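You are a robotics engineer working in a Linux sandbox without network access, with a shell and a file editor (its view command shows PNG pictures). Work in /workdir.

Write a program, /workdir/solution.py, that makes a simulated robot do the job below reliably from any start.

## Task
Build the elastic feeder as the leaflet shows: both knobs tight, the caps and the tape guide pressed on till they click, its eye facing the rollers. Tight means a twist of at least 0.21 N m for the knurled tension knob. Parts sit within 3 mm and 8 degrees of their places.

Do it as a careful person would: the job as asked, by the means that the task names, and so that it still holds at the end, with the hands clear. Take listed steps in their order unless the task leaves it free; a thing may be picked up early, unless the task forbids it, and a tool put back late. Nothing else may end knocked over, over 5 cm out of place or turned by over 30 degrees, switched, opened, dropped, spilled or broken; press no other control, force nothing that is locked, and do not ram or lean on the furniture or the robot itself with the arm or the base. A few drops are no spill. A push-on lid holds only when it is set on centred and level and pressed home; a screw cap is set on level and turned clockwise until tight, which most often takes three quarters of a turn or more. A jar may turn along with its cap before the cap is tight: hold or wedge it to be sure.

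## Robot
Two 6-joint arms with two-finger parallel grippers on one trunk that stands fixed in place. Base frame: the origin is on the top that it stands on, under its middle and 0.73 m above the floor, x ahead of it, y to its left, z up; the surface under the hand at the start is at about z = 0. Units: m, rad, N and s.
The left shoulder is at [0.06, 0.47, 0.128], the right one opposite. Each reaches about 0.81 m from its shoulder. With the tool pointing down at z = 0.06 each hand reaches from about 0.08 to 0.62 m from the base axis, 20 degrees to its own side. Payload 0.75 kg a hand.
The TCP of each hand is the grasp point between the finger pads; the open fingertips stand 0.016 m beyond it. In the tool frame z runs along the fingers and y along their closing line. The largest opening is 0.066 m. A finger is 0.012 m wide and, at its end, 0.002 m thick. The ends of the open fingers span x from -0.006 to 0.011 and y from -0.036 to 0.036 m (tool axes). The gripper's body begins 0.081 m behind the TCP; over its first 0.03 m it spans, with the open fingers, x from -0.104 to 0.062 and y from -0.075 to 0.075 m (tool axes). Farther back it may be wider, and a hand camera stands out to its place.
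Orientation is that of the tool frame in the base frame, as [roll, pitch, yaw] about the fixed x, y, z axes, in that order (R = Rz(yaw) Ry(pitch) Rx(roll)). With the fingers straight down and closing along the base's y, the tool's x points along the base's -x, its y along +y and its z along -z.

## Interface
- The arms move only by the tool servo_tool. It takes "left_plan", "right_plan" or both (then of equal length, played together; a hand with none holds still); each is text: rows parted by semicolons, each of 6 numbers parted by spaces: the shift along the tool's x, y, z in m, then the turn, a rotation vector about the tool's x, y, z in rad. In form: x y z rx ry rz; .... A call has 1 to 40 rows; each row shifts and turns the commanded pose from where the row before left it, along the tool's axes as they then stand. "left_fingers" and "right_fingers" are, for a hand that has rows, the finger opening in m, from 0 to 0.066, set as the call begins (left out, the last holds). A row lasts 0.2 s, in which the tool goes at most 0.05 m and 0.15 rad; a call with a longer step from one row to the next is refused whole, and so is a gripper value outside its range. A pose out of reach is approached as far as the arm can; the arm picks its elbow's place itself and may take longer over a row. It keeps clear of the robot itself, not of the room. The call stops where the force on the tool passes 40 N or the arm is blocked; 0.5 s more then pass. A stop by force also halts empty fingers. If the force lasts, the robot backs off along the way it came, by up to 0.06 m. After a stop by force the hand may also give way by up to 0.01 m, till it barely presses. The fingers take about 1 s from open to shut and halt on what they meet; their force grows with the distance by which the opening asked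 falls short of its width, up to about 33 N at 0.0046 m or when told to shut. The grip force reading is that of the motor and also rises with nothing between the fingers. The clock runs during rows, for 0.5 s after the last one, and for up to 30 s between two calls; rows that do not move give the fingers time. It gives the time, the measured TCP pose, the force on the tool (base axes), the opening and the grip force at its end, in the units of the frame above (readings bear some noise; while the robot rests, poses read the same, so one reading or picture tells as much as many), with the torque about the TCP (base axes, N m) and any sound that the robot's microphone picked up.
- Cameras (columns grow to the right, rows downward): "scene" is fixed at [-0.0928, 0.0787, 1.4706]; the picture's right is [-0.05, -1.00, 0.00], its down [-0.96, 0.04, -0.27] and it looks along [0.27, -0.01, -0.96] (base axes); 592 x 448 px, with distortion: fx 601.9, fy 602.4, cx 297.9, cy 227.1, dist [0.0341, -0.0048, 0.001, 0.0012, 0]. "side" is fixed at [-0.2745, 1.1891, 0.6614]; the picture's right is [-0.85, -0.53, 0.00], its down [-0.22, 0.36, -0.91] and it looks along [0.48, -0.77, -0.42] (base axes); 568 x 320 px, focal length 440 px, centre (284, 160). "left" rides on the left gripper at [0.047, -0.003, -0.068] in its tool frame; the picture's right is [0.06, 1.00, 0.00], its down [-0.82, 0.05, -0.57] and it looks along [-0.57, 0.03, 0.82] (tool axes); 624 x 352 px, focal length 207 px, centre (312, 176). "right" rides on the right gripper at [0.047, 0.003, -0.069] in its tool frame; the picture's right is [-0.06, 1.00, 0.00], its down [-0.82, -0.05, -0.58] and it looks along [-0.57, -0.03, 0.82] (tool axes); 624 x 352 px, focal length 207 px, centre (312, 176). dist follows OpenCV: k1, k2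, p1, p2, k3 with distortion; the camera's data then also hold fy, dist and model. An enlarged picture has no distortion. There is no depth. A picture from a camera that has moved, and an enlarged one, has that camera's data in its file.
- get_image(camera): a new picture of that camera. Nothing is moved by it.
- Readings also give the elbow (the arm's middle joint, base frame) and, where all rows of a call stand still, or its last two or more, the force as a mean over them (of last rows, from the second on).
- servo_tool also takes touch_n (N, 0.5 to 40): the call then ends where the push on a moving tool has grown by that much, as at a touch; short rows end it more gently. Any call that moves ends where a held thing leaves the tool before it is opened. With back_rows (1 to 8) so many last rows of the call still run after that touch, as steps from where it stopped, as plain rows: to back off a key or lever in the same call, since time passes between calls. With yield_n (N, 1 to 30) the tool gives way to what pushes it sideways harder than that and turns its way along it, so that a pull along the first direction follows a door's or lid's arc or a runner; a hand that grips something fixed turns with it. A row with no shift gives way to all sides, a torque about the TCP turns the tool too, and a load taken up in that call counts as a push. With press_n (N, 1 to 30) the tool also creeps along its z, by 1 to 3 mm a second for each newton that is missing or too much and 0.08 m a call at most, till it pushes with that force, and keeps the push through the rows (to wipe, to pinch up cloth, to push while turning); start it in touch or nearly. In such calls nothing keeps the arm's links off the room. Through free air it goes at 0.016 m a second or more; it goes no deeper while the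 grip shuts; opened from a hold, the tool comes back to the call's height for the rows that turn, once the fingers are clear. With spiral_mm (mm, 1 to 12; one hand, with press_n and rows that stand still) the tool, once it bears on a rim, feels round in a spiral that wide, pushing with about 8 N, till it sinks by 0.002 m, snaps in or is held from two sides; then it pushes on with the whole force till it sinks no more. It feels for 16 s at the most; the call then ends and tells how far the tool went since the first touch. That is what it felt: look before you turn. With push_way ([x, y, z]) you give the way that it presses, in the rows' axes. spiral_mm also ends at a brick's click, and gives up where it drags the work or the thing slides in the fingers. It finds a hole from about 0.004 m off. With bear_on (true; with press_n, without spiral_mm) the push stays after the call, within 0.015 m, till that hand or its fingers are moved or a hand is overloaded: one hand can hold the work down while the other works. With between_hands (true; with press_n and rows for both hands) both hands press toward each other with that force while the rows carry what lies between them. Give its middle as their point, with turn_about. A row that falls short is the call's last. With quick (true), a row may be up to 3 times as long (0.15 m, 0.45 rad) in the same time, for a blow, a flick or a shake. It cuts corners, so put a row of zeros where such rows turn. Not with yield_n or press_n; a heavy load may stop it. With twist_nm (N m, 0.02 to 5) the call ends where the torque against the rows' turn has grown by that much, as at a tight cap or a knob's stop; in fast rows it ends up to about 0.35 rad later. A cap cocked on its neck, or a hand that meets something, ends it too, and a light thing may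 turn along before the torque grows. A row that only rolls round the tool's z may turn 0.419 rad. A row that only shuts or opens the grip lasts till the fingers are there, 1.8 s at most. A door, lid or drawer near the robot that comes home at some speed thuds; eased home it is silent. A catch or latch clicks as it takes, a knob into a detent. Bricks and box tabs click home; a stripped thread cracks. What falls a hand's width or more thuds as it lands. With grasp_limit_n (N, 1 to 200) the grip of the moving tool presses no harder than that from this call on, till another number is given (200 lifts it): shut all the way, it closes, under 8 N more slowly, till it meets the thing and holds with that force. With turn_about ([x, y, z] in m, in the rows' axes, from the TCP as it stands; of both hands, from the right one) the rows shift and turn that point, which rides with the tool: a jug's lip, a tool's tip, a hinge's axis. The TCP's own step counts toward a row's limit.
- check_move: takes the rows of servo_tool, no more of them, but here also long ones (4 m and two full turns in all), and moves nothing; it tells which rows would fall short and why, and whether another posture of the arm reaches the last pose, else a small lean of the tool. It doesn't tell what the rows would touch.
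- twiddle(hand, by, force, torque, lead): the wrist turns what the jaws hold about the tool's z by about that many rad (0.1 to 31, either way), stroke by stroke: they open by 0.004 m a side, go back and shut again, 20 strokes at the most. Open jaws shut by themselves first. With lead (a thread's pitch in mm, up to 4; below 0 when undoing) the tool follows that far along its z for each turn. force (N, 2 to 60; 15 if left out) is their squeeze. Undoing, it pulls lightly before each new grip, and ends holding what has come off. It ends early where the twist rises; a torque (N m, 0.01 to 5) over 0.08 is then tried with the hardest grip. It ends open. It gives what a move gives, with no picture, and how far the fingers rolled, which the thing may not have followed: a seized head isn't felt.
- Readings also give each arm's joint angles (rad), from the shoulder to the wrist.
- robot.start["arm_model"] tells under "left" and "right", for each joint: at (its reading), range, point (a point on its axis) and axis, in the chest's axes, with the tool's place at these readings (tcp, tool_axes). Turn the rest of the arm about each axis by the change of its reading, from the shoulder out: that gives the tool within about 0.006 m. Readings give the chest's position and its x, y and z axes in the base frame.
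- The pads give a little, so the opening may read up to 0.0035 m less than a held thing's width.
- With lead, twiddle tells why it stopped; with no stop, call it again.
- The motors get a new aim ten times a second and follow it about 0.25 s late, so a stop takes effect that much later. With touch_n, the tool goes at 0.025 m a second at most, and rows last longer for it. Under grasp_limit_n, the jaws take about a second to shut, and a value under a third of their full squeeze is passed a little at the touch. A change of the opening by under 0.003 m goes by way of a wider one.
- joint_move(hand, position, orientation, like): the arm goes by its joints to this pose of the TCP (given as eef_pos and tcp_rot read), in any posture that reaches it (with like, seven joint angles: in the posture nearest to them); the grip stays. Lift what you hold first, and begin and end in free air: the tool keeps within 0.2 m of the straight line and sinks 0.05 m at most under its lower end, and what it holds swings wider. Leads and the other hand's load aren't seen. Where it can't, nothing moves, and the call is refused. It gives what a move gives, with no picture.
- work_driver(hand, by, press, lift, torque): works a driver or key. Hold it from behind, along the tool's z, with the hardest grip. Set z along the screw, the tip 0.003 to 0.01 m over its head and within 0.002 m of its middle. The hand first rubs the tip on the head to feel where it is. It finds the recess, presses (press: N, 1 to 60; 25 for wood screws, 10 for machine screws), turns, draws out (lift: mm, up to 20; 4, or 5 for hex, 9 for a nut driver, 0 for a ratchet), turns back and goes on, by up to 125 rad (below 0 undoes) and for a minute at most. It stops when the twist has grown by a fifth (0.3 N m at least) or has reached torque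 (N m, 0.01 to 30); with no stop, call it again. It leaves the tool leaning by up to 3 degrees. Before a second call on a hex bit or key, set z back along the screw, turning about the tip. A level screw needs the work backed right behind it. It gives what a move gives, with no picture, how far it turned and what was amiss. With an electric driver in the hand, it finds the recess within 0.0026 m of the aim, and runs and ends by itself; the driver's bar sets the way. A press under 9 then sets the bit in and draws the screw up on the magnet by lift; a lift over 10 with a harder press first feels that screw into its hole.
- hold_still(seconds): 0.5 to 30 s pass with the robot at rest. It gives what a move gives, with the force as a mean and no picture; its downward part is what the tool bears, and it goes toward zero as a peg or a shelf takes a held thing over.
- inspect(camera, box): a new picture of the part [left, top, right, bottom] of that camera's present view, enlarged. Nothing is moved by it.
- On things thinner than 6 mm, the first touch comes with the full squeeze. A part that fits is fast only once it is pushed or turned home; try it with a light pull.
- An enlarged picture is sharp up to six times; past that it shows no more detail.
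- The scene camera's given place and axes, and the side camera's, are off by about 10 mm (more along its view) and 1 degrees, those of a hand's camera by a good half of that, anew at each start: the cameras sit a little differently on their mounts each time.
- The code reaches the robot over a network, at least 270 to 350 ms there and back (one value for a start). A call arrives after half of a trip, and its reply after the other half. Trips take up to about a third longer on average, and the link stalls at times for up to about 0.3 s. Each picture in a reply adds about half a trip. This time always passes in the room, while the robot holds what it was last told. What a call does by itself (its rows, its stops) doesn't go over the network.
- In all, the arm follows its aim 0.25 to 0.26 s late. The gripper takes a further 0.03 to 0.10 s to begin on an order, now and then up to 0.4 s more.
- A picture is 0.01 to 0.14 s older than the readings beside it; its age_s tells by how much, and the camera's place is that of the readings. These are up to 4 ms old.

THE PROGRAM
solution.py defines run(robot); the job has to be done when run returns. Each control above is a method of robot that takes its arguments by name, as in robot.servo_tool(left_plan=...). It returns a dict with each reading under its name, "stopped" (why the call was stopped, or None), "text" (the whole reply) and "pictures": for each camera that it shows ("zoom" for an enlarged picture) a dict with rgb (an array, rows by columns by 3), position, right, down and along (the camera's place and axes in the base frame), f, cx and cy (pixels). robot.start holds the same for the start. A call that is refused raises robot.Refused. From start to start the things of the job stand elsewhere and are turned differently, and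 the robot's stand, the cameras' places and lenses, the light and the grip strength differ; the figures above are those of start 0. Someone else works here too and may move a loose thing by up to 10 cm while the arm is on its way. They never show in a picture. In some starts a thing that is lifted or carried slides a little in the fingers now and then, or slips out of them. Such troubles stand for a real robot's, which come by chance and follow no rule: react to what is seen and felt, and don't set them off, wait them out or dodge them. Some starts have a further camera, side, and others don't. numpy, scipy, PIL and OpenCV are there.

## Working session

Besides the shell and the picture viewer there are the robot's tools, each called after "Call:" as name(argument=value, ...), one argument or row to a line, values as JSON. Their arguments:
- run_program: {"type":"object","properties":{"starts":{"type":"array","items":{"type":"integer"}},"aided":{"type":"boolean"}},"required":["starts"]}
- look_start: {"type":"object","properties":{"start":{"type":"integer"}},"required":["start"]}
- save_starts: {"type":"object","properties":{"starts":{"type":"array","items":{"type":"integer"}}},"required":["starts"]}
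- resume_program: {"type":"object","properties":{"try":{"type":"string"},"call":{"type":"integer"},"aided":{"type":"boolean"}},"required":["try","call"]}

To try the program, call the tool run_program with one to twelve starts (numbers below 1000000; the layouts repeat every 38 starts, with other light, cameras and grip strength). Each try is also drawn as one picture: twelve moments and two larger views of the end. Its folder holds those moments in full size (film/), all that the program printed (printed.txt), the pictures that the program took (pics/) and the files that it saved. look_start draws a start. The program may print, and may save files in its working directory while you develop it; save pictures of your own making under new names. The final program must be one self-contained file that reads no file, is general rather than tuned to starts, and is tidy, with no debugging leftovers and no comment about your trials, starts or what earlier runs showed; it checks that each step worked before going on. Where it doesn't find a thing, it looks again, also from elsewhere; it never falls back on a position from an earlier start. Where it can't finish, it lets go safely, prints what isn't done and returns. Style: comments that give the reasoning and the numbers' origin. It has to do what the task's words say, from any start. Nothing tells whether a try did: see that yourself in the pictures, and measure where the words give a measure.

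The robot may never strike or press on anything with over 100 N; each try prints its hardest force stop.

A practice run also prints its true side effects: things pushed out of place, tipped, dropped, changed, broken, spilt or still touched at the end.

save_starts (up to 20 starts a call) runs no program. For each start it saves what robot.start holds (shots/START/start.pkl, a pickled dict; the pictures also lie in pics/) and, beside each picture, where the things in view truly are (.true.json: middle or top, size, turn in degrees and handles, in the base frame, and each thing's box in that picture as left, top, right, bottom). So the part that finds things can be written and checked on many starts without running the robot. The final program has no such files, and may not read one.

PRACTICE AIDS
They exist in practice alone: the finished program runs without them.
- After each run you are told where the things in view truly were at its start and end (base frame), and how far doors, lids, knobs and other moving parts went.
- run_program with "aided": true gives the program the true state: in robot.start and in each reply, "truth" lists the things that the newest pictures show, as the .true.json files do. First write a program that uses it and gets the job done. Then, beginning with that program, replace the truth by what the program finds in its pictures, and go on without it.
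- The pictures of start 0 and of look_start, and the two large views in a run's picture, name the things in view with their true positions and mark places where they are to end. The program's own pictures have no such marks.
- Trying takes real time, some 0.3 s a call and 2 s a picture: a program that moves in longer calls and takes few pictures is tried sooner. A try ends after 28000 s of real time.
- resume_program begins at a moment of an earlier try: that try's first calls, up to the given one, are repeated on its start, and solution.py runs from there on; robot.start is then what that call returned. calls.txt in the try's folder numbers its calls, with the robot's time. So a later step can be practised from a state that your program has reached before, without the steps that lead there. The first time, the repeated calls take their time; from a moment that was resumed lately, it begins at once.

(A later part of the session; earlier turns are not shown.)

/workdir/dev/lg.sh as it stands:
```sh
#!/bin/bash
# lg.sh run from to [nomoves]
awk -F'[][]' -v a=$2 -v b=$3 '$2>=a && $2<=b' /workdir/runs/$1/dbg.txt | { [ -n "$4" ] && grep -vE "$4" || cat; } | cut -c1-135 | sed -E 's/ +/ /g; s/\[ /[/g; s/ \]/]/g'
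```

```bash
cd /workdir; dev/lg.sh 020_start18 700 825 "base " | head -120
```

```text
[700] . r 2 [199. 1. 18.] err [-1.6 0.8 -0.] F [0. -0. 7.] w 28.8 t [-1. 0. -1. 4.] 
[701] . r 5 [198. 0. 17.] err [-2.2 0.4 -1.7] F [-0. -0. 2.] w 45.9 t [-1. 0. -1. 4.] 
[702] . r 3 [199. -1. 48.] err [-2. -0.9 -2.2] F [0. 0. -2.] w 45.9 t [-1. 0. -1. 4.] 
[702] == the knob on the outer spindle left cost 0.5 direct [0.198 0.001] tilt 0.00
[703] . r 33 [327. -506. 310.] err [-2. 0.3 -1.8] F [-2. 1. -2.] w 45.9 t [-1. 0. -1. 4.] 
[704] . r 0 [329. -500. 301.] err [-0.9 -0.2 0.6] F [3. -0. 4.] w 45.9 t [-1. 0. -1. 4.] 
[705] . l 32 [194. -1. 97.] err [1.4 0. 1.3] F [0. -2. -1.] w 45.2 t [0. 1. -2. -5.] 
[706] . l 0 [200. 0. 84.] err [1.3 -0.6 -0.1] F [0. -1. 1.] w 45.2 t [0. 1. -2. -5.] 
[708] measure knob [-0.3 0.3] yaw 0 z 1.8 0.56
[709] . l 0 [195. -0. 50.] err [1.8 0.5 -0.9] F [0. -1. 1.] w 45.2 t [0. 0. -1. -3.] 
[710] . l 0 [200. 1. 38.] err [0.7 -0.4 -0.7] F [-0. -1. 2.] w 45.2 t [0. 0. -1. -3.] 
[711] measure knob [0. -0.3] yaw 0 z 0.3 0.51
[712] . l 0 [200. 0. 19.] err [0.7 -0.4 -0.5] F [1. -1. 1.] w 45.2 t [0. 0. -1. -3.] 
[713] . l 5 [200. 1. 18.] err [0.7 -0.2 -1.6] F [-0. -1. 5.] w 28.1 t [0. 0. -1. -3.] 
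[714] load knob [0.1 0.6 17.1] moved [-0.9 0.8 0.3] [-0.2 0.1 0.] 0.54
[715] . l 17 [447. 91. 149.] err [1.6 0.1 -2.4] F [-4. 5. -1.] w 28.1 t [0. 0. -1. -3.] 
[716] . l 0 [450. 95. 138.] err [0.4 -0.5 -1.3] F [6. -5. 2.] w 28.1 t [0. 0. -1. -3.] 
[717] load knob [0.1 0.6 17.1] moved [-0. -0. 0.1] [0. -0.1 -0.] 0.55
[718] offset [-0.48 -0.14] miss 0.50 over entry 17.0 [-0. 0. 0.1]
[719] . l 0 [447. 90. 139.] err [0.4 -0.5 -0.8] F [-6. 4. -1.] w 28.1 t [0. -0. 0. -1.] 
[720] . l 0 [450. 94. 127.] err [-0.4 -0.8 -0.9] F [5. -5. 0.] w 28.1 t [0. -0. 0. -1.] 
[721] load knob [0.2 0.6 17.1] moved [-0.1 0. -0.] [0.2 -0.1 -0.] 0.57
[722] offset [0.5 -0.24] miss 0.56 over entry 5.5 [0.1 0.1 -0.]
[723] . l 0 [450. 95. 120.] err [-0. -0.6 4.9] F [4. -4. 3.] w 28.1 t [0. -0. 1. -1.] 
[723] entered knob -1.1 BLOCKED
[724] load knob [0.1 0.6 17.1] moved [0.1 0. -0.] [-0. 0. -0.] 0.56
[725] offset [0.16 -0.11] miss 0.19 over entry -2.6 [0.1 0.1 -0.1]
[726] . l 2 [450. 95. 122.] err [-0.3 -0.4 3.3] F [0. -1. -1.] w 28.1 t [0. -0. 1. -1.] 
[727] . l 6 [450. 95. 123.] err [-0.1 -0.5 3.9] F [-1. 1. -2.] w 28.1 t [0. -0. 1. -1.] 
[727] pressed knob height 3.9 []
[728] . l 2 [451. 95. 128.] err [0.8 -0.7 5.9] F [-1. 1. -2.] w 28.1 t [0. -0. 1. -1.] 
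[729] . l 5 [451. 95. 129.] err [1. -0.6 6.4] F [1. -1. -1.] w 38.1 t [0. -0. 1. -1.] 
[731] on pin knob [-0.3 -0.8 -5.3] yaw 0.0 0.37
[732] . l 2 [451. 95. 147.] err [0.7 0. -0.6] F [-5. 4. -2.] w 38.1 t [0. -0. 1. -1.] 
[732] SETBACK the knob on the outer spindle isn't down
[733] . l 2 [450. 96. 170.] err [0. 0.3 -0.2] F [-4. 4. -3.] w 38.1 t [0. -0. 1. -1.] 
[734] . l 30 [448. 91. 160.] err [1.3 -0.2 0.5] F [-5. 5. -3.] w 46.0 t [0. -0. 1. -1.] 
[735] . l 0 [451. 95. 148.] err [0.2 -0.7 0.7] F [5. -5. 2.] w 46.0 t [0. -0. 1. -1.] 
[737] on pin knob [0.2 0.2 -6.3] yaw -0.0 0.34
[738] . l 0 [447. 92. 179.] err [0.7 0. -0.7] F [-5. 4. -2.] w 46.0 t [0. -0. 0. -1.] 
[739] . l 0 [450. 96. 168.] err [0.1 -0.2 0.6] F [6. -5. 1.] w 46.0 t [0. -0. 0. -1.] 
[741] on pin knob [0.3 0.3 -6.1] yaw 0.0 0.38
[742] . l 0 [444. 94. 185.] err [0.6 -0.3 -0.5] F [-4. 4. -2.] w 46.0 t [0. -0. -0. -1.] 
[743] . l 0 [450. 95. 188.] err [-0.3 -0.7 0.4] F [6. -4. 2.] w 46.0 t [0. -0. -0. -1.] 
[743] SETBACK the knob isn't on its pin
[743] == the knob on the outer spindle right cost 4.6 via [0.2 0.] [0.449 -0.201] tilt 0.00
[744] . l 33 [331. 494. 312.] err [0.8 -0.3 -0.2] F [-2. 0. -2.] w 46.0 t [0. -0. -0. -1.] 
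[745] . l 0 [330. 500. 301.] err [-0.1 -0.3 1.3] F [3. 0. 3.] w 46.0 t [0. -0. -0. -1.] 
[746] . r 19 [452. -207. 98.] err [-0.5 -0.5 2.4] F [-1. -1. -2.] w 45.9 t [-1. 0. -2. 4.] 
[747] . r 0 [448. -201. 85.] err [-0.7 0. 1.] F [1. 0. 1.] w 45.9 t [-1. 0. -2. 4.] 
[749] measure knob [-0.2 0.5] yaw 0 z 0.1 0.52
[750] . r 0 [454. -207. 49.] err [1. -0.9 -0.2] F [1. -0. 2.] w 45.9 t [-0. 0. -3. 0.] 
[751] . r 0 [450. -201. 36.] err [1. 0. -0.7] F [2. -0. 1.] w 45.9 t [-0. 0. -3. 0.] 
[752] measure knob [-0.4 0.] yaw 0 z -1.2 0.48
[753] . r 0 [449. -201. 17.] err [0.2 0.3 -0.5] F [1. 1. 1.] w 45.9 t [-0. 0. -2. 0.] 
[754] . r 5 [448. -200. 15.] err [-1.3 1.1 -3.2] F [-0. 0. 5.] w 28.0 t [-0. 0. -2. 0.] 
[755] load knob [0. 0.4 14.9] moved [-2.1 0.1 0.8] [-0.5 0.3 -0.] 0.55
[756] . r 19 [207. -2. 93.] err [0.9 -0.3 -3.5] F [0. -0. -2.] w 28.0 t [-0. 0. -2. 0.] 
[757] . r 0 [201. -0. 85.] err [0.4 0.2 -0.3] F [0. 1. 2.] w 28.0 t [-0. 0. -2. 0.] 
[758] load knob [0. 0.3 14.8] moved [0.1 -0.1 0.1] [-0.1 -0.1 -0.] 0.49
[759] . r 0 [206. -2. 43.] err [0.5 0.2 -0.1] F [1. 0. 2.] w 28.0 t [-0. 0. -2. 0.] 
[760] . r 0 [200. 0. 30.] err [0.4 0.3 -0.6] F [0. 1. 1.] w 28.0 t [-0. 0. -2. 0.] 
[761] . r 4 [200. 0. 18.] err [-0. 0.5 -0.6] F [1. 2. 1.] w 28.0 t [-0. 0. -1. 0.] 
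[762] . r 6 [199. -0. 16.] err [-0.6 -0.5 -3.] F [1. 0. 12.] w 28.0 t [-0. 0. -1. 0.] 
[763] . r 2 [199. -0. 16.] err [-0.6 -0.5 -0.] F [1. -3. 7.] w 28.0 t [-0. 0. -1. 0.] 
[764] . r 5 [207. -3. 16.] err [7. -3.2 0.1] F [3. -6. 10.] w 44.7 t [-0. 0. -1. 0.] 
[765] . r 3 [200. -1. 45.] err [-0.4 -0.9 -2.5] F [1. -1. -2.] w 46.1 t [-0. 0. -1. 0.] 
[765] == the knob on the outer spindle left cost 0.5 direct [0.199 -0.] tilt 0.00
[766] . r 33 [329. -506. 310.] err [-0.5 0.2 -1.7] F [-2. 0. -4.] w 46.1 t [-0. 0. -1. 0.] 
[767] . r 0 [330. -500. 301.] err [-0.2 0.1 0.7] F [3. 0. 2.] w 46.1 t [-0. 0. -1. 0.] 
[768] . l 32 [193. -2. 99.] err [-0. 0.3 2.8] F [0. 1. -2.] w 46.0 t [0. -0. -2. -1.] 
[769] . l 0 [199. -1. 83.] err [-0.3 -0.6 -0.9] F [0. -1. 1.] w 46.0 t [0. -0. -2. -1.] 
[771] measure knob [-0.2 -0.3] yaw 0 z 0.4 0.54
[772] . l 0 [195. -1. 49.] err [1.2 0.4 0.] F [0. -1. 0.] w 46.0 t [0. 0. -1. -3.] 
[773] . l 0 [200. -0. 38.] err [0.4 -0.8 0.3] F [-0. -0. 1.] w 46.0 t [0. 0. -1. -3.] 
[774] measure knob [-0.4 0.2] yaw 0 z 0.9 0.53
[775] . l 0 [200. 1. 20.] err [1. 0. -0.2] F [-1. -0. 1.] w 46.0 t [0. 0. -1. -3.] 
[776] . l 5 [200. 1. 19.] err [0.9 0. -1.1] F [-0. -1. 6.] w 28.8 t [0. 0. -1. -3.] 
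[777] load knob [0.4 0.9 17.5] moved [-0.9 1.5 0.4] [0. 0.4 0.] 0.57
[778] . l 17 [446. 91. 149.] err [0.4 0.1 -2.5] F [-4. 5. -2.] w 28.8 t [0. 0. -1. -3.] 
[779] . l 0 [450. 95. 139.] err [0.2 0.1 -1.5] F [6. -6. 1.] w 28.8 t [0. 0. -1. -3.] 
[780] load knob [0.1 0.8 17.5] moved [0.3 0. -0.] [-0. -0.1 -0.] 0.57
[781] offset [0.44 -0.42] miss 0.61 over entry 17.1 [-0.4 -0. 0.1]
[782] . l 0 [447. 92. 139.] err [1.1 0.6 -0.6] F [4. -3. 1.] w 28.8 t [1. 0. 0. -2.] 
[783] . l 0 [450. 95. 130.] err [0.4 -0.3 1.8] F [6. -6. 1.] w 28.8 t [1. 0. 0. -2.] 
[784] load knob [-0.1 0.7 17.7] moved [0.2 0. -0.2] [-0.1 -0.1 -0.] 0.66
[785] offset [0.28 0.26] miss 0.38 over entry 6.7 [-0.2 -0.2 -0.1]
[786] . l 0 [451. 96. 121.] err [0.9 0.2 4.9] F [3. -4. 4.] w 28.8 t [1. 0. -1. -2.] 
[786] entered knob -1.1 BLOCKED
[787] load knob [-0.1 0.7 17.7] moved [0.1 0. 0.] [-0.1 -0.2 -0.] 0.65
[788] offset [-0.17 0.37] miss 0.41 over entry -1.7 [0.1 -0.3 -0.]
[789] . l 2 [451. 96. 123.] err [1.2 0.2 3.7] F [2. -2. -0.] w 28.8 t [1. 0. -1. -2.] 
[790] . l 6 [451. 96. 123.] err [1.2 0.2 4.2] F [2. -2. -0.] w 28.8 t [1. 0. -1. -2.] 
[790] pressed knob height 4.2 []
[791] . l 2 [452. 95. 130.] err [2.2 -0.5 6.6] F [2. -1. -1.] w 28.8 t [1. 0. -1. -2.] 
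[792] . l 5 [451. 95. 131.] err [1.5 -0.6 7.7] F [-0. 0. -1.] w 37.7 t [1. 0. -1. -2.] 
[794] on pin knob [0.1 -0.3 0.2] yaw 0.0 0.26
[795] . l 2 [451. 95. 147.] err [1.1 -0.4 -1.4] F [-4. 4. -2.] w 37.7 t [1. 0. -1. -2.] 
[795] SETBACK the knob on the outer spindle isn't down
[796] . l 2 [451. 95. 168.] err [0.9 -0.5 -2.2] F [-4. 4. -2.] w 37.7 t [1. 0. -1. -2.] 
[797] . l 35 [449. 91. 157.] err [1.9 -0.2 -2.7] F [-5. 4. -1.] w 45.6 t [1. 0. -1. -2.] 
[798] . l 0 [451. 95. 146.] err [0.4 -0.7 -1.5] F [6. -6. 2.] w 45.6 t [1. 0. -1. -2.] 
[800] on pin knob [0.1 0.9 -5.3] yaw 0.0 0.22
[801] . l 0 [448. 91. 178.] err [1.3 -0. -1.7] F [-5. 5. -2.] w 45.6 t [1. 0. -0. -2.] 
[802] . l 0 [451. 95. 168.] err [-0.2 -0.7 0.4] F [6. -5. 2.] w 45.6 t [1. 0. -0. -2.] 
[804] on pin knob [-0.2 0.5 -5.5] yaw 0.0 0.19
[805] . l 0 [444. 95. 178.] err [1.5 -0.6 -1.5] F [-3. 4. -2.] w 45.6 t [1. 0. -0. -2.] 
[806] . l 0 [451. 95. 188.] err [-0.3 -0.6 0.1] F [2. -4. -1.] w 45.6 t [1. 0. -0. -2.] 
[806] SETBACK the knob isn't on its pin
[807] . l 31 [375. 160. 229.] err [0.4 -0. -3.2] F [-2. 4. -2.] w 65.5 t [1. 0. -0. -2.] 
[808] . l 0 [379. 164. 220.] err [0.1 -0.7 0.2] F [4. -4. 1.] w 65.5 t [1. 0. -0. -2.] 
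[810] . l 42 [121. 760. 301.] err [-4.7 1.1 -10.5] F [1. 3. 1.] w 65.5 t [1. 0. -1. -2.] 
[811] . l 42 [127. 758. 313.] err [0.7 -1.2 0.6] F [-1. -3. -1.] w 65.5 t [1. 0. -1. -2.] 
[812] . l 0 [120. 760. 302.] err [-0.2 0.1 1.6] F [1. 3. 2.] w 65.5 t [1. 0. -1. -2.] 
[813] . r 18 [115. -760. 311.] err [0.8 1.1 -0.9] F [-0. 3. -2.] w 46.1 t [-0. 0. -2. 0.] 
[814] . r 0 [120. -760. 300.] err [-0.4 0.3 -0.3] F [1. -4. 2.] w 46.1 t [-0. 0. -2. 0.] 
[816] new knob [0.513 0.039] 0.8 []
[816] == the knob on the outer spindle left cost inf direct [0.513 0.039] tilt 0.00
[817] . l 51 [505. 261. 230.] err [78. 149.5 40.5] F [-5. 2. -2.] w 65.5 t [1. 0. -2. -2.] 
[818] . l 51 [429. 112. 186.] err [1.5 -0. -3.5] F [-3. 4. -2.] w 65.5 t [1. 0. -2. -2.] 
```

```bash
cd /workdir; dev/lg.sh 020_start9 77 215 "base |load " | head -130 | cut -c1-110
```

```text
[77] offset [0.1 -0.08] miss 0.13 over entry 5.5 [-0.2 0. 0.2]
[78] . l 0 [258. 200. 83.] err [1.5 -0.6 5.1] F [-3. 7. 16.] w 22.7 t [0. -0. -3. -11.] 
[78] entered small roller -0.9 BLOCKED
[80] offset [1.36 -0.84] miss 1.60 over entry -0.6 [-0.2 -3.7 0.4]
[81] . l 2 [256. 202. 92.] err [0.3 1.4 -4.1] F [1. 1. -2.] w 22.3 t [0. -0. -3. -11.] 
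[83] offset [2.6 0.45] miss 2.64 over entry 9.4 [0.9 -4.6 0.4]
[84] . l 0 [252. 197. 98.] err [0.9 -0.5 -3.] F [2. -2. -1.] w 22.3 t [0. -0. -3. -11.] 
[85] . l 0 [256. 201. 89.] err [0.4 -0.5 0.3] F [1. -1. 2.] w 22.3 t [0. -0. -3. -11.] 
[87] offset [-0.4 0.14] miss 0.42 over entry 5.2 [-0. -0.3 0.3]
[88] . l 0 [258. 201. 82.] err [1.3 -0.8 5.2] F [-5. 7. 17.] w 22.6 t [0. -0. -3. -11.] 
[88] entered small roller -0.8 BLOCKED
[90] offset [2.1 -0.73] miss 2.22 over entry -6.2 [0. -3.3 0.3]
[91] . l 2 [256. 202. 91.] err [0.1 0.6 -4.3] F [1. -1. -2.] w 22.3 t [0. -0. -3. -11.] 
[93] offset [2.19 -0.08] miss 2.19 over entry 9.6 [0.2 -4.2 0.7]
[94] . l 0 [252. 198. 97.] err [0.3 -0.1 -3.5] F [2. -3. -0.] w 22.3 t [0. -0. -3. -11.] 
[95] . l 0 [257. 201. 89.] err [0.7 -1.1 -0.1] F [0. -0. 2.] w 22.3 t [0. -0. -3. -11.] 
[97] offset [0. -0.04] miss 0.04 over entry 5.0 [-0.2 -0.4 0.3]
[98] . l 0 [258. 201. 82.] err [1.2 -0.6 5.6] F [-5. 8. 15.] w 22.4 t [0. -0. -3. -11.] 
[98] entered small roller -0.4 BLOCKED
[100] offset [0.13 -0.71] miss 0.73 over entry -0.3 [-0.4 -3.2 0.7]
[101] . l 2 [258. 203. 90.] err [0.9 1.1 -5.] F [-0. -1. -3.] w 22.4 t [0. -0. -3. -11.] 
[101] SETBACK the small roller won't go onto the pin
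[102] . l 6 [257. 202. 165.] err [0.8 0.3 -5.2] F [0. -0. -2.] w 22.4 t [0. -0. -3. -11.] 
[103] . l 5 [258. 202. 166.] err [1. 0.2 -4.2] F [1. -0. -2.] w 22.4 t [0. -0. -3. -11.] 
[104] . l 47 [330. 245. 105.] err [-14.9 -8.9 1.1] F [-0. 3. -0.] w 22.4 t [0. -0. -3. -11.] 
[105] . l 47 [345. 253. 103.] err [-0.6 -0.8 -1.2] F [-0. -0. -1.] w 22.4 t [0. -0. -3. -11.] 
[106] . l 0 [349. 257. 90.] err [-0.3 -1.4 -1.4] F [-0. -0. 0.] w 22.4 t [0. -0. -3. -11.] 
[108] . l 0 [345. 252. 46.] err [0.1 -1.2 0.6] F [-0. -1. 2.] w 22.4 t [0. -0. -2. -11.] 
[109] . l 0 [349. 256. 34.] err [0.1 -2. -0.] F [1. -1. 1.] w 22.4 t [0. -0. -2. -11.] 
[110] . l 5 [350. 257. 21.] err [0.7 -1.1 -0.6] F [-0. -2. 1.] w 22.4 t [0. -0. -2. -11.] 
[111] . l 6 [350. 257. 21.] err [1.4 -1. -0.4] F [-1. -0. 6.] w 22.4 t [0. -0. -2. -11.] 
[112] . l 2 [350. 257. 21.] err [1.4 -0.9 -0.] F [0. -0. 6.] w 22.4 t [0. -0. -2. -11.] 
[113] . l 5 [350. 258. 20.] err [1.1 -0.3 -1.] F [-0. 0. 2.] w 40.4 t [0. -0. -2. -11.] 
[114] . l 3 [349. 259. 61.] err [0.3 0.5 -3.4] F [0. 1. -2.] w 40.4 t [0. -0. -2. -11.] 
[114] == the small roller on the front pin left cost 0.5 direct [0.352 0.259] tilt 0.00
[115] . l 27 [349. 252. 98.] err [-0.3 -0.5 -2.] F [0. 0. -1.] w 40.4 t [0. -0. -2. -11.] 
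[116] . l 0 [354. 256. 89.] err [0.4 -1.7 1.] F [0. 0. 2.] w 40.4 t [0. -0. -2. -11.] 
[118] measure small roller [0.4 0.2] yaw 0 z 0.4 0.74
[119] . l 0 [351. 254. 65.] err [1.4 0.3 0.2] F [1. -1. 1.] w 40.4 t [-0. 1. -3. 1.] 
[120] . l 0 [354. 258. 52.] err [1. -0.4 -0.1] F [1. 0. 1.] w 40.4 t [-0. 1. -3. 1.] 
[121] measure small roller [0. 0.5] yaw 0 z 0.9 0.7
[122] . l 0 [354. 259. 24.] err [1.1 -0.4 -0.1] F [0. -0. 1.] w 40.4 t [-0. 1. -3. 1.] 
[123] . l 5 [354. 259. 22.] err [0.5 -0.1 -1.9] F [0. -1. 6.] w 22.9 t [-0. 1. -3. 1.] 
[125] . l 10 [255. 194. 109.] err [1.8 -0.3 -2.4] F [3. -2. -1.] w 22.9 t [-0. 1. -3. 1.] 
[126] . l 0 [259. 198. 100.] err [0.6 -0.2 0.3] F [0. -1. 1.] w 22.9 t [-0. 1. -3. 1.] 
[128] offset [-0.76 -1.63] miss 1.80 over entry 17.0 [-0.2 0.2 -0.3]
[129] . l 0 [254. 196. 98.] err [1.6 0.2 -2.1] F [2. -2. -1.] w 22.9 t [-0. 1. -3. -1.] 
[130] . l 0 [257. 199. 88.] err [0.6 -0.1 0.3] F [1. 1. 2.] w 22.9 t [-0. 1. -3. -1.] 
[132] offset [0.77 -0.56] miss 0.95 over entry 4.5 [-0.2 0. -0.2]
[133] . l 0 [253. 197. 95.] err [0.9 0.9 -4.1] F [1. 0. -2.] w 22.9 t [0. -0. -3. -5.] 
[134] . l 0 [257. 198. 88.] err [0.3 -1.1 0.2] F [-1. -0. 1.] w 22.9 t [0. -0. -3. -5.] 
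[136] offset [-1.18 -0.02] miss 1.18 over entry 5.2 [-0.5 0.2 0.2]
[137] . l 0 [253. 198. 95.] err [0.7 1.6 -3.9] F [0. -0. -2.] w 22.9 t [-1. 1. -3. -1.] 
[138] . l 0 [257. 199. 88.] err [0.7 -0.3 0.2] F [0. -0. 1.] w 22.9 t [-1. 1. -3. -1.] 
[140] offset [0.59 -0.55] miss 0.81 over entry 3.9 [-0.2 -0. -0.3]
[141] . l 0 [252. 197. 96.] err [-0.2 1.3 -4.] F [-0. -0. -3.] w 22.9 t [-1. -0. -3. -5.] 
[142] . l 0 [256. 199. 87.] err [-0.6 -0.1 -0.3] F [-0. -1. 2.] w 22.9 t [-1. -0. -3. -5.] 
[144] offset [-0.11 0.75] miss 0.76 over entry 4.4 [-0.3 0.1 0.2]
[145] . l 0 [257. 199. 75.] err [0. 0. -0.4] F [1. 1. 2.] w 22.9 t [-1. -0. -3. -5.] 
[145] entered small roller -6.4 
[147] offset [-0.45 0.2] miss 0.49 over entry -7.2 [-0.4 0.1 0.2]
[148] . l 5 [257. 200. 61.] err [-0. 0.3 -1.1] F [0. 1. 1.] w 22.9 t [-1. -0. -3. -5.] 
[149] . l 5 [257. 200. 47.] err [0.1 0.3 -0.9] F [1. 1. 1.] w 22.9 t [-1. -0. -3. -5.] 
[150] . l 5 [257. 200. 34.] err [0.3 0.1 0.1] F [0. 2. 11.] w 22.9 t [-1. -0. -3. -5.] 
[151] . l 6 [257. 200. 34.] err [0.2 0.4 -0.1] F [-1. 2. 10.] w 22.9 t [-1. -0. -3. -5.] 
[151] pressed small roller height -0.1 []
[152] . l 2 [257. 200. 34.] err [0.4 0.1 0.2] F [-0. 3. 10.] w 22.9 t [-1. -0. -3. -5.] 
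[153] . l 5 [257. 200. 33.] err [-0.1 0.6 -1.3] F [0. 1. 2.] w 31.7 t [-1. -0. -3. -5.] 
[155] on pin small roller [-0.3 0. 0.2] yaw -0.0 0.58
[156] . l 4 [256. 200. 89.] err [-1.4 0.5 -3.1] F [-0. -0. -2.] w 31.7 t [-1. -0. -3. -5.] 
[156] DONE the small roller on the front pin
[156] == the large roller on the middle pin left cost 1.6 direct [0.363 -0.067] tilt 0.24
[157] . l 21 [358. -69. 95.] err [-0.3 1.2 -5.8] F [-4. 6. -2.] w 47.7 t [-1. -0. -3. -5.] 
[158] . l 0 [363. -67. 83.] err [-0.7 0.7 -6.1] F [5. -8. 0.] w 47.7 t [-1. -0. -3. -5.] 
[160] measure large roller [0.8 -0.9] yaw 0 z -0.7 0.69
[161] . l 0 [356. -69. 65.] err [0.8 -0.2 0.8] F [4. -7. -0.] w 47.7 t [1. 0. 2. 1.] 
[162] . l 0 [361. -67. 54.] err [0.5 -0.7 2.] F [1. -2. 1.] w 47.7 t [1. 0. 2. 1.] 
[163] measure large roller [0.5 0.5] yaw 0 z -1.1 0.66
[164] . l 0 [361. -65. 23.] err [0.2 0.2 0.2] F [0. -1. 2.] w 47.7 t [1. 0. 0. 1.] 
[165] . l 5 [361. -65. 20.] err [0.4 0.5 -2.4] F [-0. 0. 5.] w 30.4 t [1. 0. 0. 1.] 
[167] . l 26 [211. 203. 109.] err [1.6 -3.9 3.8] F [2. -2. -2.] w 30.4 t [1. 0. 0. 1.] 
[168] . l 0 [214. 208. 96.] err [-0.1 -1.6 3.4] F [1. 0. 2.] w 30.4 t [1. 0. 0. 1.] 
[170] offset [-0.9 -0.01] miss 0.91 over entry 19.8 [-0.1 0.3 -0.1]
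[171] . l 0 [210. 206. 93.] err [1. 0. 0.2] F [-1. 1. 0.] w 30.4 t [-0. 1. -3. -0.] 
[172] . l 0 [215. 209. 81.] err [0.6 0.1 0.2] F [0. 0. 1.] w 30.4 t [-0. 1. -3. -0.] 
[174] offset [0.11 -0.36] miss 0.38 over entry 5.3 [-0.1 0.1 0.]
[175] . l 0 [215. 209. 69.] err [0.7 -0.1 -0.1] F [-1. 0. 2.] w 30.4 t [-0. 1. -3. -0.] 
[175] entered large roller -6.1 
[177] offset [-0.01 -0.36] miss 0.36 over entry -6.4 [0. 0.3 -0.1]
[178] . l 4 [215. 210. 57.] err [0.7 0.2 -0.8] F [-1. 0. 3.] w 30.4 t [-0. 1. -3. -0.] 
[179] . l 4 [215. 210. 47.] err [0.8 0.2 0.2] F [-2. 1. 2.] w 30.4 t [-0. 1. -3. -0.] 
[180] . l 4 [215. 210. 35.] err [0.7 0.1 -0.2] F [-4. 1. 7.] w 30.4 t [-0. 1. -3. -0.] 
[181] . l 6 [215. 210. 35.] err [0.8 0.2 -0.4] F [-2. 2. 11.] w 30.4 t [-0. 1. -3. -0.] 
[181] pressed large roller height -0.4 []
[182] . l 2 [215. 209. 35.] err [0.8 -0.1 0.] F [-2. 2. 10.] w 30.4 t [-0. 1. -3. -0.] 
[183] . l 5 [215. 210. 34.] err [0.7 0.5 -1.1] F [-1. 1. 3.] w 40.5 t [-0. 1. -3. -0.] 
[185] on pin large roller [-0.2 -0.2 -0.] yaw 0.0 0.68
[186] . l 4 [214. 211. 80.] err [-0.2 1.1 -4.2] F [-1. -1. -2.] w 40.5 t [-0. 1. -3. -0.] 
[186] DONE the large roller on the middle pin
[186] == the small roller on the back pin right cost 4.6 via [0.35 0.] [0.474 -0.17] tilt 0.00
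[187] . l 17 [328. 495. 311.] err [-2.5 0.6 -1.4] F [-2. 0. -2.] w 40.5 t [-0. 1. -3. -0.] 
[188] . l 0 [330. 500. 299.] err [-0.3 0.5 -0.8] F [3. -0. 2.] w 40.5 t [-0. 1. -3. -0.] 
[189] . r 45 [499. -239. 102.] err [20.1 -65.2 2.1] F [-4. -1. 0.] w 39.9 t [0. 0. -2. 0.] 
[190] . r 45 [478. -174. 101.] err [-0.7 0.1 1.3] F [-0. 0. -1.] w 39.9 t [0. 0. -2. 0.] 
[191] . r 0 [475. -169. 87.] err [-0.1 -0. -1.4] F [1. 1. 1.] w 39.9 t [0. 0. -2. 0.] 
[193] measure small roller [-0.1 0.3] yaw 0 z 0.7 0.64
[194] . r 0 [482. -179. 64.] err [0.6 0.3 -0.8] F [0. -0. 1.] w 39.9 t [1. 0. -1. 3.] 
[195] . r 0 [479. -175. 52.] err [1. 0. -0.6] F [1. 1. 2.] w 39.9 t [1. 0. -1. 3.] 
[196] measure small roller [0.2 -0.2] yaw 0 z 0.7 0.61
[197] . r 0 [478. -175. 23.] err [0.5 0.5 -0.3] F [0. 0. 1.] w 39.9 t [1. 0. -1. 3.] 
[198] . r 5 [478. -175. 22.] err [0.5 0.3 -1.5] F [0. -0. 5.] w 22.7 t [1. 0. -1. 3.] 
[200] . r 15 [357. -1. 102.] err [1.1 0.5 -3.] F [-4. -5. -2.] w 22.7 t [1. 0. -1. 3.] 
[201] . r 0 [352. 2. 91.] err [0.4 0.6 -2.2] F [1. 2. 1.] w 22.7 t [1. 0. -1. 3.] 
[203] . r 0 [356. -1. 47.] err [-0.3 0.6 -0.] F [-0. 0. 0.] w 22.7 t [1. 0. 1. 3.] 
[204] . r 0 [352. 2. 36.] err [0.8 -0.1 1.] F [-0. -0. 1.] w 22.7 t [1. 0. 1. 3.] 
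[205] . r 4 [353. 4. 33.] err [1.6 2.7 9.6] F [1. 0. 14.] w 22.6 t [1. 0. 0. 3.] 
[206] . r 6 [353. 5. 32.] err [1.7 2.8 9.] F [-0. -2. 14.] w 22.5 t [1. 0. 0. 3.] 
[207] . r 2 [352. 3. 33.] err [0.8 1.7 0.5] F [-1. 0. 4.] w 22.5 t [1. 0. 0. 3.] 
[208] . r 5 [350. 3. 30.] err [-0.7 1.1 -2.3] F [-1. -2. 1.] w 39.8 t [1. 0. 0. 3.] 
[209] . r 3 [350. 4. 75.] err [-0.8 1.8 0.1] F [0. -1. -1.] w 39.8 t [1. 0. 0. 3.] 
[209] == the small roller on the back pin left cost 0.5 direct [0.352 0.003] tilt 0.00
[210] . r 31 [330. -506. 311.] err [0.5 -0.4 -0.6] F [-1. 0. -2.] w 39.8 t [1. 0. 0. 3.] 
[211] . r 0 [330. -500. 302.] err [-0.1 -0.4 2.1] F [3. -1. 2.] w 39.8 t [1. 0. 0. 3.] 
[212] . l 31 [348. -1. 97.] err [0.4 1. -2.6] F [-2. 5. -1.] w 40.5 t [-0. 1. -2. -0.] 
[213] . l 0 [353. 2. 86.] err [-0. 0. -1.6] F [0. -1. 2.] w 40.5 t [-0. 1. -2. -0.] 
[214] new collar [0.361 -0.005] 0.84 ['small roller']
[214] gone collar [0.414 -0.032]
[214] SETBACK the small roller has gone
[215] . l 6 [353. 2. 167.] err [0.1 0.8 -2.6] F [-2. 6. -1.] w 40.5 t [-0. 1. -1. -0.] 
```

```bash
cd /workdir; cat dev/fv.py; cat src/d_shapes.py
```

```text
# view fits: python fv.py run:call ...
from ld import *
G=src('a','b','c','d'); globals().update(G)
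RC={}
def getrun(d):
    if d not in RC: RC[d]=Run(d)
    return RC[d]
def picture(r,n):
    p=Picture(r.data(n)); k=r.keep['pics'][n]; p.pose=k[0]; p.tool=k[3]; p.side=k[1]
    if k[4] is not None: p.balance(k[4])
    return p
def overlay(p,shape,pose,col=(0,255,255),im=None):
    im=p.rgb.astype(np.uint8).copy() if im is None else im
    for u in p.pixels(apply(pose,shape.details(inverse(pose)[:3,3])[0])): cv2.circle(im,tuple(np.round(u*8).astype(int).tolist()),8,col,-1,cv2.LINE_AA,3)
    return im
if __name__=='__main__':
    ims=[];labs=[]
    for a in sys.argv[1:]:
        d,ns=a.split(':'); r=getrun(d)
        for n in map(int,ns.split(',')):
            p=picture(r,n); f=[f for f in r.keep['fits'] if f[2]==n]
            ims.append(overlay(p,SHAPES[f[0][1]],f[0][3]) if f else p.rgb.astype(np.uint8)); labs.append('%s:%d '%(d,n)+('%s %.2f %.2f'%(f[0][0],f[0][4],f[0][5]) if f else ''))
    mont(ims,cols=3 if len(ims)>4 else 2,labels=labs)


# ---------------------------------------------------------------- the parts' shapes

def ring(radius, height, count=48, at=(0, 0)):
    """Points round a level circle, with its directions and its outward sides."""
    angle = np.arange(count) * 2 * np.pi / count
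    outward = np.stack([np.cos(angle), np.sin(angle), 0 * angle], 1)
    return outward * np.reshape(radius, (-1, 1)) + np.outer(height, UP) + [*at, 0], np.cross(UP, outward), outward


def line(start, end, outward, count):
    start, end = np.asarray(start, float), np.asarray(end, float)
    points = start + (end - start) * (np.arange(count)[:, None] + 0.5) / count
    return points, np.tile(unit(end - start), (count, 1)), np.tile(outward, (count, 1))


def joined(edges):
    return [np.vstack(column) for column in zip(*edges)]


def upright_sides(profile, eye):
    """The two lines along which the eye sees past each longer upright stretch of a turned part's side."""
    edges = []
    for (radius, low), (_, high) in zip(profile, profile[1:]):
        for sign in (-1, 1) if high - low > 5 * MM and np.hypot(*eye[:2]) > 1.1 * radius else ():
            side = about_z(heading(eye) + sign * np.arccos(radius / np.hypot(*eye[:2])))[:, 0]
            edges.append(line(side * radius + UP * low, side * radius + UP * high, side, int((high - low) / (3 * MM))))
    return edges


class Round:
    """A turned part. Its frame is at the middle of its foot, z along its axis.

    profile: its corners (radius, height) in mm, from the foot up the side and in across the top to the bore or axis.
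    """
    yaws = [0.0]

    def __init__(self, colour, profile):
        self.colour, self.profile = colour, np.array(profile) * MM
        self.radius, self.height = self.profile.max(0)
        self.top, self.hole, self.rim = self.height, self.profile[-1, 0], self.profile[np.argmax(self.profile[:, 1]), 0]
        self.face = joined([ring(self.hole + (self.rim - self.hole) * share, self.height, 12) for share in (0.35, 0.75)])[0]
        self.bores, self.foot = np.array([[0, 0, self.height]]), ring(self.radius, 0, 24)[0]
        # The cross-section in cells of 0.1 mm, a little shrunk, tells which edges the part itself hides.
        section = np.zeros((800, 800), np.uint8)
        cv2.fillPoly(section, [np.round(np.vstack([self.profile, [self.hole, 0]]) / (0.1 * MM)).astype(np.int32)], 1)
        self.solid = cv2.erode(section, np.ones((3, 3), np.uint8)) > 0

    def covers(self, x, y, margin):
        return np.hypot(x, y) < self.radius + margin

    def unhidden(self, edges, eye):
        points = edges[0]
        rays = points[:, None] + unit(eye - points)[:, None] * np.geomspace(0.3 * MM, 0.06, 24)[:, None]
        cells = np.clip(np.array([rays[..., 2], np.hypot(rays[..., 0], rays[..., 1])]) / (0.1 * MM), 0, 799).round().astype(int)
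        return [column[~self.solid[tuple(cells)].any(1)] for column in edges]

    def silhouette(self, eye):
        return joined([ring(*limb(self.profile, ring(1, 0)[2] @ eye, eye[2]))] + upright_sides(self.profile, eye))

    def outline(self, eye):
        """The edges that show from afar: the silhouette, the near rim of the top, and the bore."""
        rim = ring(self.rim, self.height)
        edges = [self.silhouette(eye), [column[rim[2] @ eye > self.radius] for column in rim]]
        return joined(edges + ([ring(*self.profile[-1], 20)] if self.hole else []))

    def details(self, eye):
        """All the edges that show close up."""
        rings = [ring(radius, height, 48 if radius > 6 * MM else 24) for radius, height in self.profile if radius]
        return self.unhidden(joined(rings + upright_sides(self.profile, eye)), eye)


class Guide(Round):
    """The tape guide: a round body and, along its y, an eye of wire."""

    def __init__(self):
        super().__init__("yellow", [(9, 0), (9, 15.5), (9, 21.5), (7, 24.2), (0, 24.2)])
        self.top = 44.5 * MM
        # The wire hides the middle of the top, so the colour is taken at the shoulder.
        self.face = ring(7.5 * MM, 22 * MM, 16)[0]

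    @staticmethod
    def wire(eye):
        edges = []
        for ends in (((0, -7, 42.6), (0, 7, 42.6)), ((0, -7, 25.2), (0, 7, 25.2)), ((0, 11, 29), (0, 11, 39)), ((0, -11, 29), (0, -11, 39))):
            points, along, _ = line(*np.array(ends) * MM, UP, 10)
            side = unit(np.cross(along, points - eye))
            edges += [(points + side * sign * 1.2 * MM, along, side * sign) for sign in (-1, 1)]
        return joined(edges)


class Bridge:
    """The bar over the rollers; its holes lie along its y. Its sides mirror the table, so only its top is used."""
    colour, yaws = "metal", np.arange(0, 180, 6) * DEG
    half, height, top, hole, radius = np.array([11, 56]) * MM, 9 * MM, 9 * MM, 3.5 * MM, 11 * MM
    bores = np.array([(0, y, 9) for y in (-42, 0, 42)]) * MM
    face = np.array([(x, y, 9) for x in (-7, 7) for y in np.linspace(-52, 52, 12)]) * MM
    foot = np.array([(x, y, 0) for x in (-11, 0, 11) for y in np.linspace(-56, 56, 15)]) * MM

    def covers(self, x, y, margin):
        return (abs(x) < self.half[0] + margin) & (abs(y) < self.half[1] + margin)

    def silhouette(self, eye):
        x, y, z = *(self.half - 0.4 * MM), self.height - 0.2 * MM
        return joined([line((sign * x, 0.003 - y, z), (sign * x, y - 0.003, z), (sign, 0, 0), 28) for sign in (-1, 1)]
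                      + [line((0.003 - x, sign * y, z), (x - 0.003, sign * y, z), (0, sign, 0), 10) for sign in (-1, 1)])

    def outline(self, eye):
        return joined([self.silhouette(eye)] + [ring(self.hole, self.height - 0.6 * MM, 20, bore[:2]) for bore in self.bores])

    details = outline


def washer(radius, height, hole, bevel=0.6):
    return [(radius - bevel, 0), (radius, bevel), (radius, height - bevel), (radius - bevel, height),
            (hole + bevel, height), (hole, height - bevel)]


def reel(radius, height, hole, waist, flange, bevel=0.6):
    """A washer with a narrower waist between two flanges."""
    corners = washer(radius, height, hole, bevel)
    return corners[:2] + [(radius, flange), (waist, flange + 0.8), (waist, height - flange - 0.8), (radius, height - flange)] + corners[2:]


# Sizes as measured in enlarged pictures from the hands.
SHAPES = {
    "small roller": Round("white", reel(12, 30, 3.5, 10.8, 3)),
    "large roller": Round("orange", reel(16, 30, 3.5, 14.8, 3)),
    "bridge": Bridge(),
    "cap": Round("red", [(8, 0), (8, 13), (5, 17), (0, 17)]),
    "guide": Guide(),
    "pad": Round("red", washer(16, 8, 4.5)),
    "plate": Round("metal", washer(29, 9, 4.5)),
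    "spool": Round("card", reel(27.5, 52, 4.5, 26, 2, 0.2)),
    "collar": Round("blue", washer(13, 12, 4.5)),
    "knob": Round("black", [(14.9, 3.7), (14.55, 15), (4.4, 15)]),  # its narrow hub never shows from above
}
ORIENTED = ("bridge", "guide")  # all other parts are the same however they are turned


# ---------------------------------------------------------------- a shape in a picture

def seen_at(picture, poses, points):
    """Pixels of the same points for many poses of their thing in the camera."""
    return picture.pixels(points @ poses[:, :3, :3].transpose(0, 2, 1) + poses[:, None, :3, 3])


def edge_match(picture, poses, edges, coarse):
    """For each pose, 0 to 1: how well these edges lie on changes of colour, give or take coarse."""
    points, _, outward = edges
    pixel = poses[0, 2, 3] / picture.focal[0]
    gap = max(0.6 * coarse, 1.1 * pixel)
    image = picture.smoothed(gap / pixel / 2)
    inner, outer = (seen_at(picture, poses, points + outward * sign * gap) for sign in (-1, 1))
    change = np.linalg.norm(picture.sample(outer, image) - picture.sample(inner, image), axis=-1)
    return (change / (change + 1.5) * picture.shows(inner, 1) * picture.shows(outer, 1)).mean(1)


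def best_pose(picture, shape, guess, shifts, coarse):
    """Of the guess (thing in camera) with these shifts, the pose where outline and colours fit best, and its score."""
    poses = np.tile(guess, (len(shifts), 1, 1))
    poses[:, :3, 3] += shifts @ guess[:3, :3].T
    eye, colour = inverse(guess)[:3, 3], picture.likeness(shape.colour)
    points, _, outward = shape.silhouette(eye)
    score = edge_match(picture, poses, shape.outline(eye), coarse)
    face = seen_at(picture, poses, shape.face)
    score += picture.sample(face, colour).mean(1)
    score -= picture.sample(seen_at(picture, poses, points + outward * 3.5 * MM), colour).mean(1) * (0.3 if shape.colour == "card" else 1)
    if shape.hole and shape.colour != "black":
        # A bore looks unlike the top round it.
        unlike = picture.sample(face, picture.tint).mean(1) - picture.sample(seen_at(picture, poses, shape.bores), picture.tint).mean(1)
        score -= (0.8 if shape.colour == "card" else 0.4) * np.clip(1 - np.linalg.norm(unlike, axis=1) / 0.35, 0, 1)
    return poses[np.argmax(score)], score.max() / 2


def steps_of(*spans):
    """All steps small(six) made of these six spans' values."""
    return np.stack(np.meshgrid(*spans, indexing="ij"), -1).reshape(-1, 6).astype(float)


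def span(reach, step):
    return np.arange(-round(reach / step), round(reach / step) + 1) * step


def grid(reach, step, heights=(0,)):
    return steps_of(span(reach, step), span(reach, step), heights, 0, 0, 0)[:, :3]


def stepped(pose, steps):
    """The pose after each of many steps small(six)."""
    poses = np.tile(np.eye(4), (len(steps), 1, 1))
    poses[:, :3, 3], poses[:, :3, :3] = steps[:, :3], Rotation.from_rotvec(steps[:, 3:]).as_matrix()
    return pose @ poses


def crispness(picture, poses, edges, blur):
    """For each pose, 0 to 1: how well these edges lie on changes of colour that run their way, give or take blur."""
    middle = poses[len(poses) // 2]
    changes = picture.changes(max(1.0, blur * picture.focal[0] / middle[2, 3]))
    x, y = edge_normals(picture, middle, *edges)[1].T
    at = seen_at(picture, poses, edges[0])
    xx, xy, yy = np.moveaxis(picture.sample(at, changes), -1, 0)
    across = np.maximum(xx * x * x + 2 * xy * x * y + yy * y * y, 0)
    change = np.maximum(np.sqrt(across) - 1.5 * np.sqrt(np.maximum(xx + yy - across, 0)), 0)
    return (change / (change + 0.4)).sum(1) / np.maximum(picture.shows(at).sum(1), 0.7 * len(x))


def fit_shape(picture, shape, expected, steps, spread, pivot=np.eye(4)):
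    """The pose (thing in camera) near the expected one whose edges fit best, and its crispness.

    Poses are steps small(six) about pivot, a frame on the thing. The best few of the given steps are each refined
    by drawing others round them, again and again like the best of the last draw. A step beyond its likely spread
    costs a little score: one picture tells depth and lean poorly, so these stay unless the edges insist.
    """
    def poses(six):
        return stepped(expected @ pivot, six) @ inverse(pivot)

    def merit(six, edges, blur):
        return crispness(picture, poses(six), edges, blur) - 0.015 * np.log1p((six / spread) ** 2).sum(1)

    random, fits, spread = np.random.default_rng(0), [], np.maximum(spread, 1e-6)
    scores = merit(steps, shape.details(inverse(expected)[:3, 3]), 0.6 * MM)
    while len(fits) < 3 and scores.max() > 0:
        first = steps[np.argmax(scores)]
        scores[np.linalg.norm((poses(steps) - poses(first[None]))[:, :2, 3], axis=1) < 1.6 * MM] = 0
        edges = shape.details(inverse(poses(first[None])[0])[:3, 3])
        best = first + random.normal(size=(25, 6)) * np.minimum(spread, [0.7 * MM] * 3 + [0.02] * 3)
        for blur in np.array([0.5, 0.5, 0.3, 0.3, 0.3, 0.15, 0.15, 0.15, 0.15]) * MM:
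            draws = best.mean(0) + random.normal(size=(150, 25)) @ (best - best.mean(0)) / 4.5
            best = draws[np.argsort(-merit(draws, edges, blur))[:25]]
        step = best.mean(0)[None]
        fits.append((merit(step, edges, blur)[0], poses(step)[0], crispness(picture, poses(step), edges, blur)[0]))
    return max(fits, key=lambda fit: fit[0], default=(0, expected, 0.0))[1:]


def turn_to_eye(picture, pose, span):
    """The guide's pose (in the camera), turned about its axis by at most span so that its y lies along the eye."""
    poses = np.array([pose @ frame(turn=about_z(yaw)) for yaw in np.arange(-span, span, 1.5 * DEG)])
    return poses[np.argmax([edge_match(picture, T[None], Guide.wire(inverse(T)[:3, 3]), 0.8 * MM)[0] for T in poses])]


def winding_shade(picture, pose):
    """How bright a spool's winding is (about -1.4 black, -0.25 white), or None where its flange hides it."""
    eye, shape = inverse(pose)[:3, 3], SHAPES["spool"]
    if np.hypot(*eye[:2]) < shape.radius + 0.1 * eye[2]:
        return None
    points = np.array([about_z(heading(eye) + a)[:, 0] * 26 * MM + UP * z for a in (-0.2, 0, 0.2) for z in (0.014, 0.02, 0.026)])
    at = seen_at(picture, pose[None], points)
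    return float(np.median(picture.sample(at, picture.tint)[..., 2])) if picture.shows(at).all() else None
```

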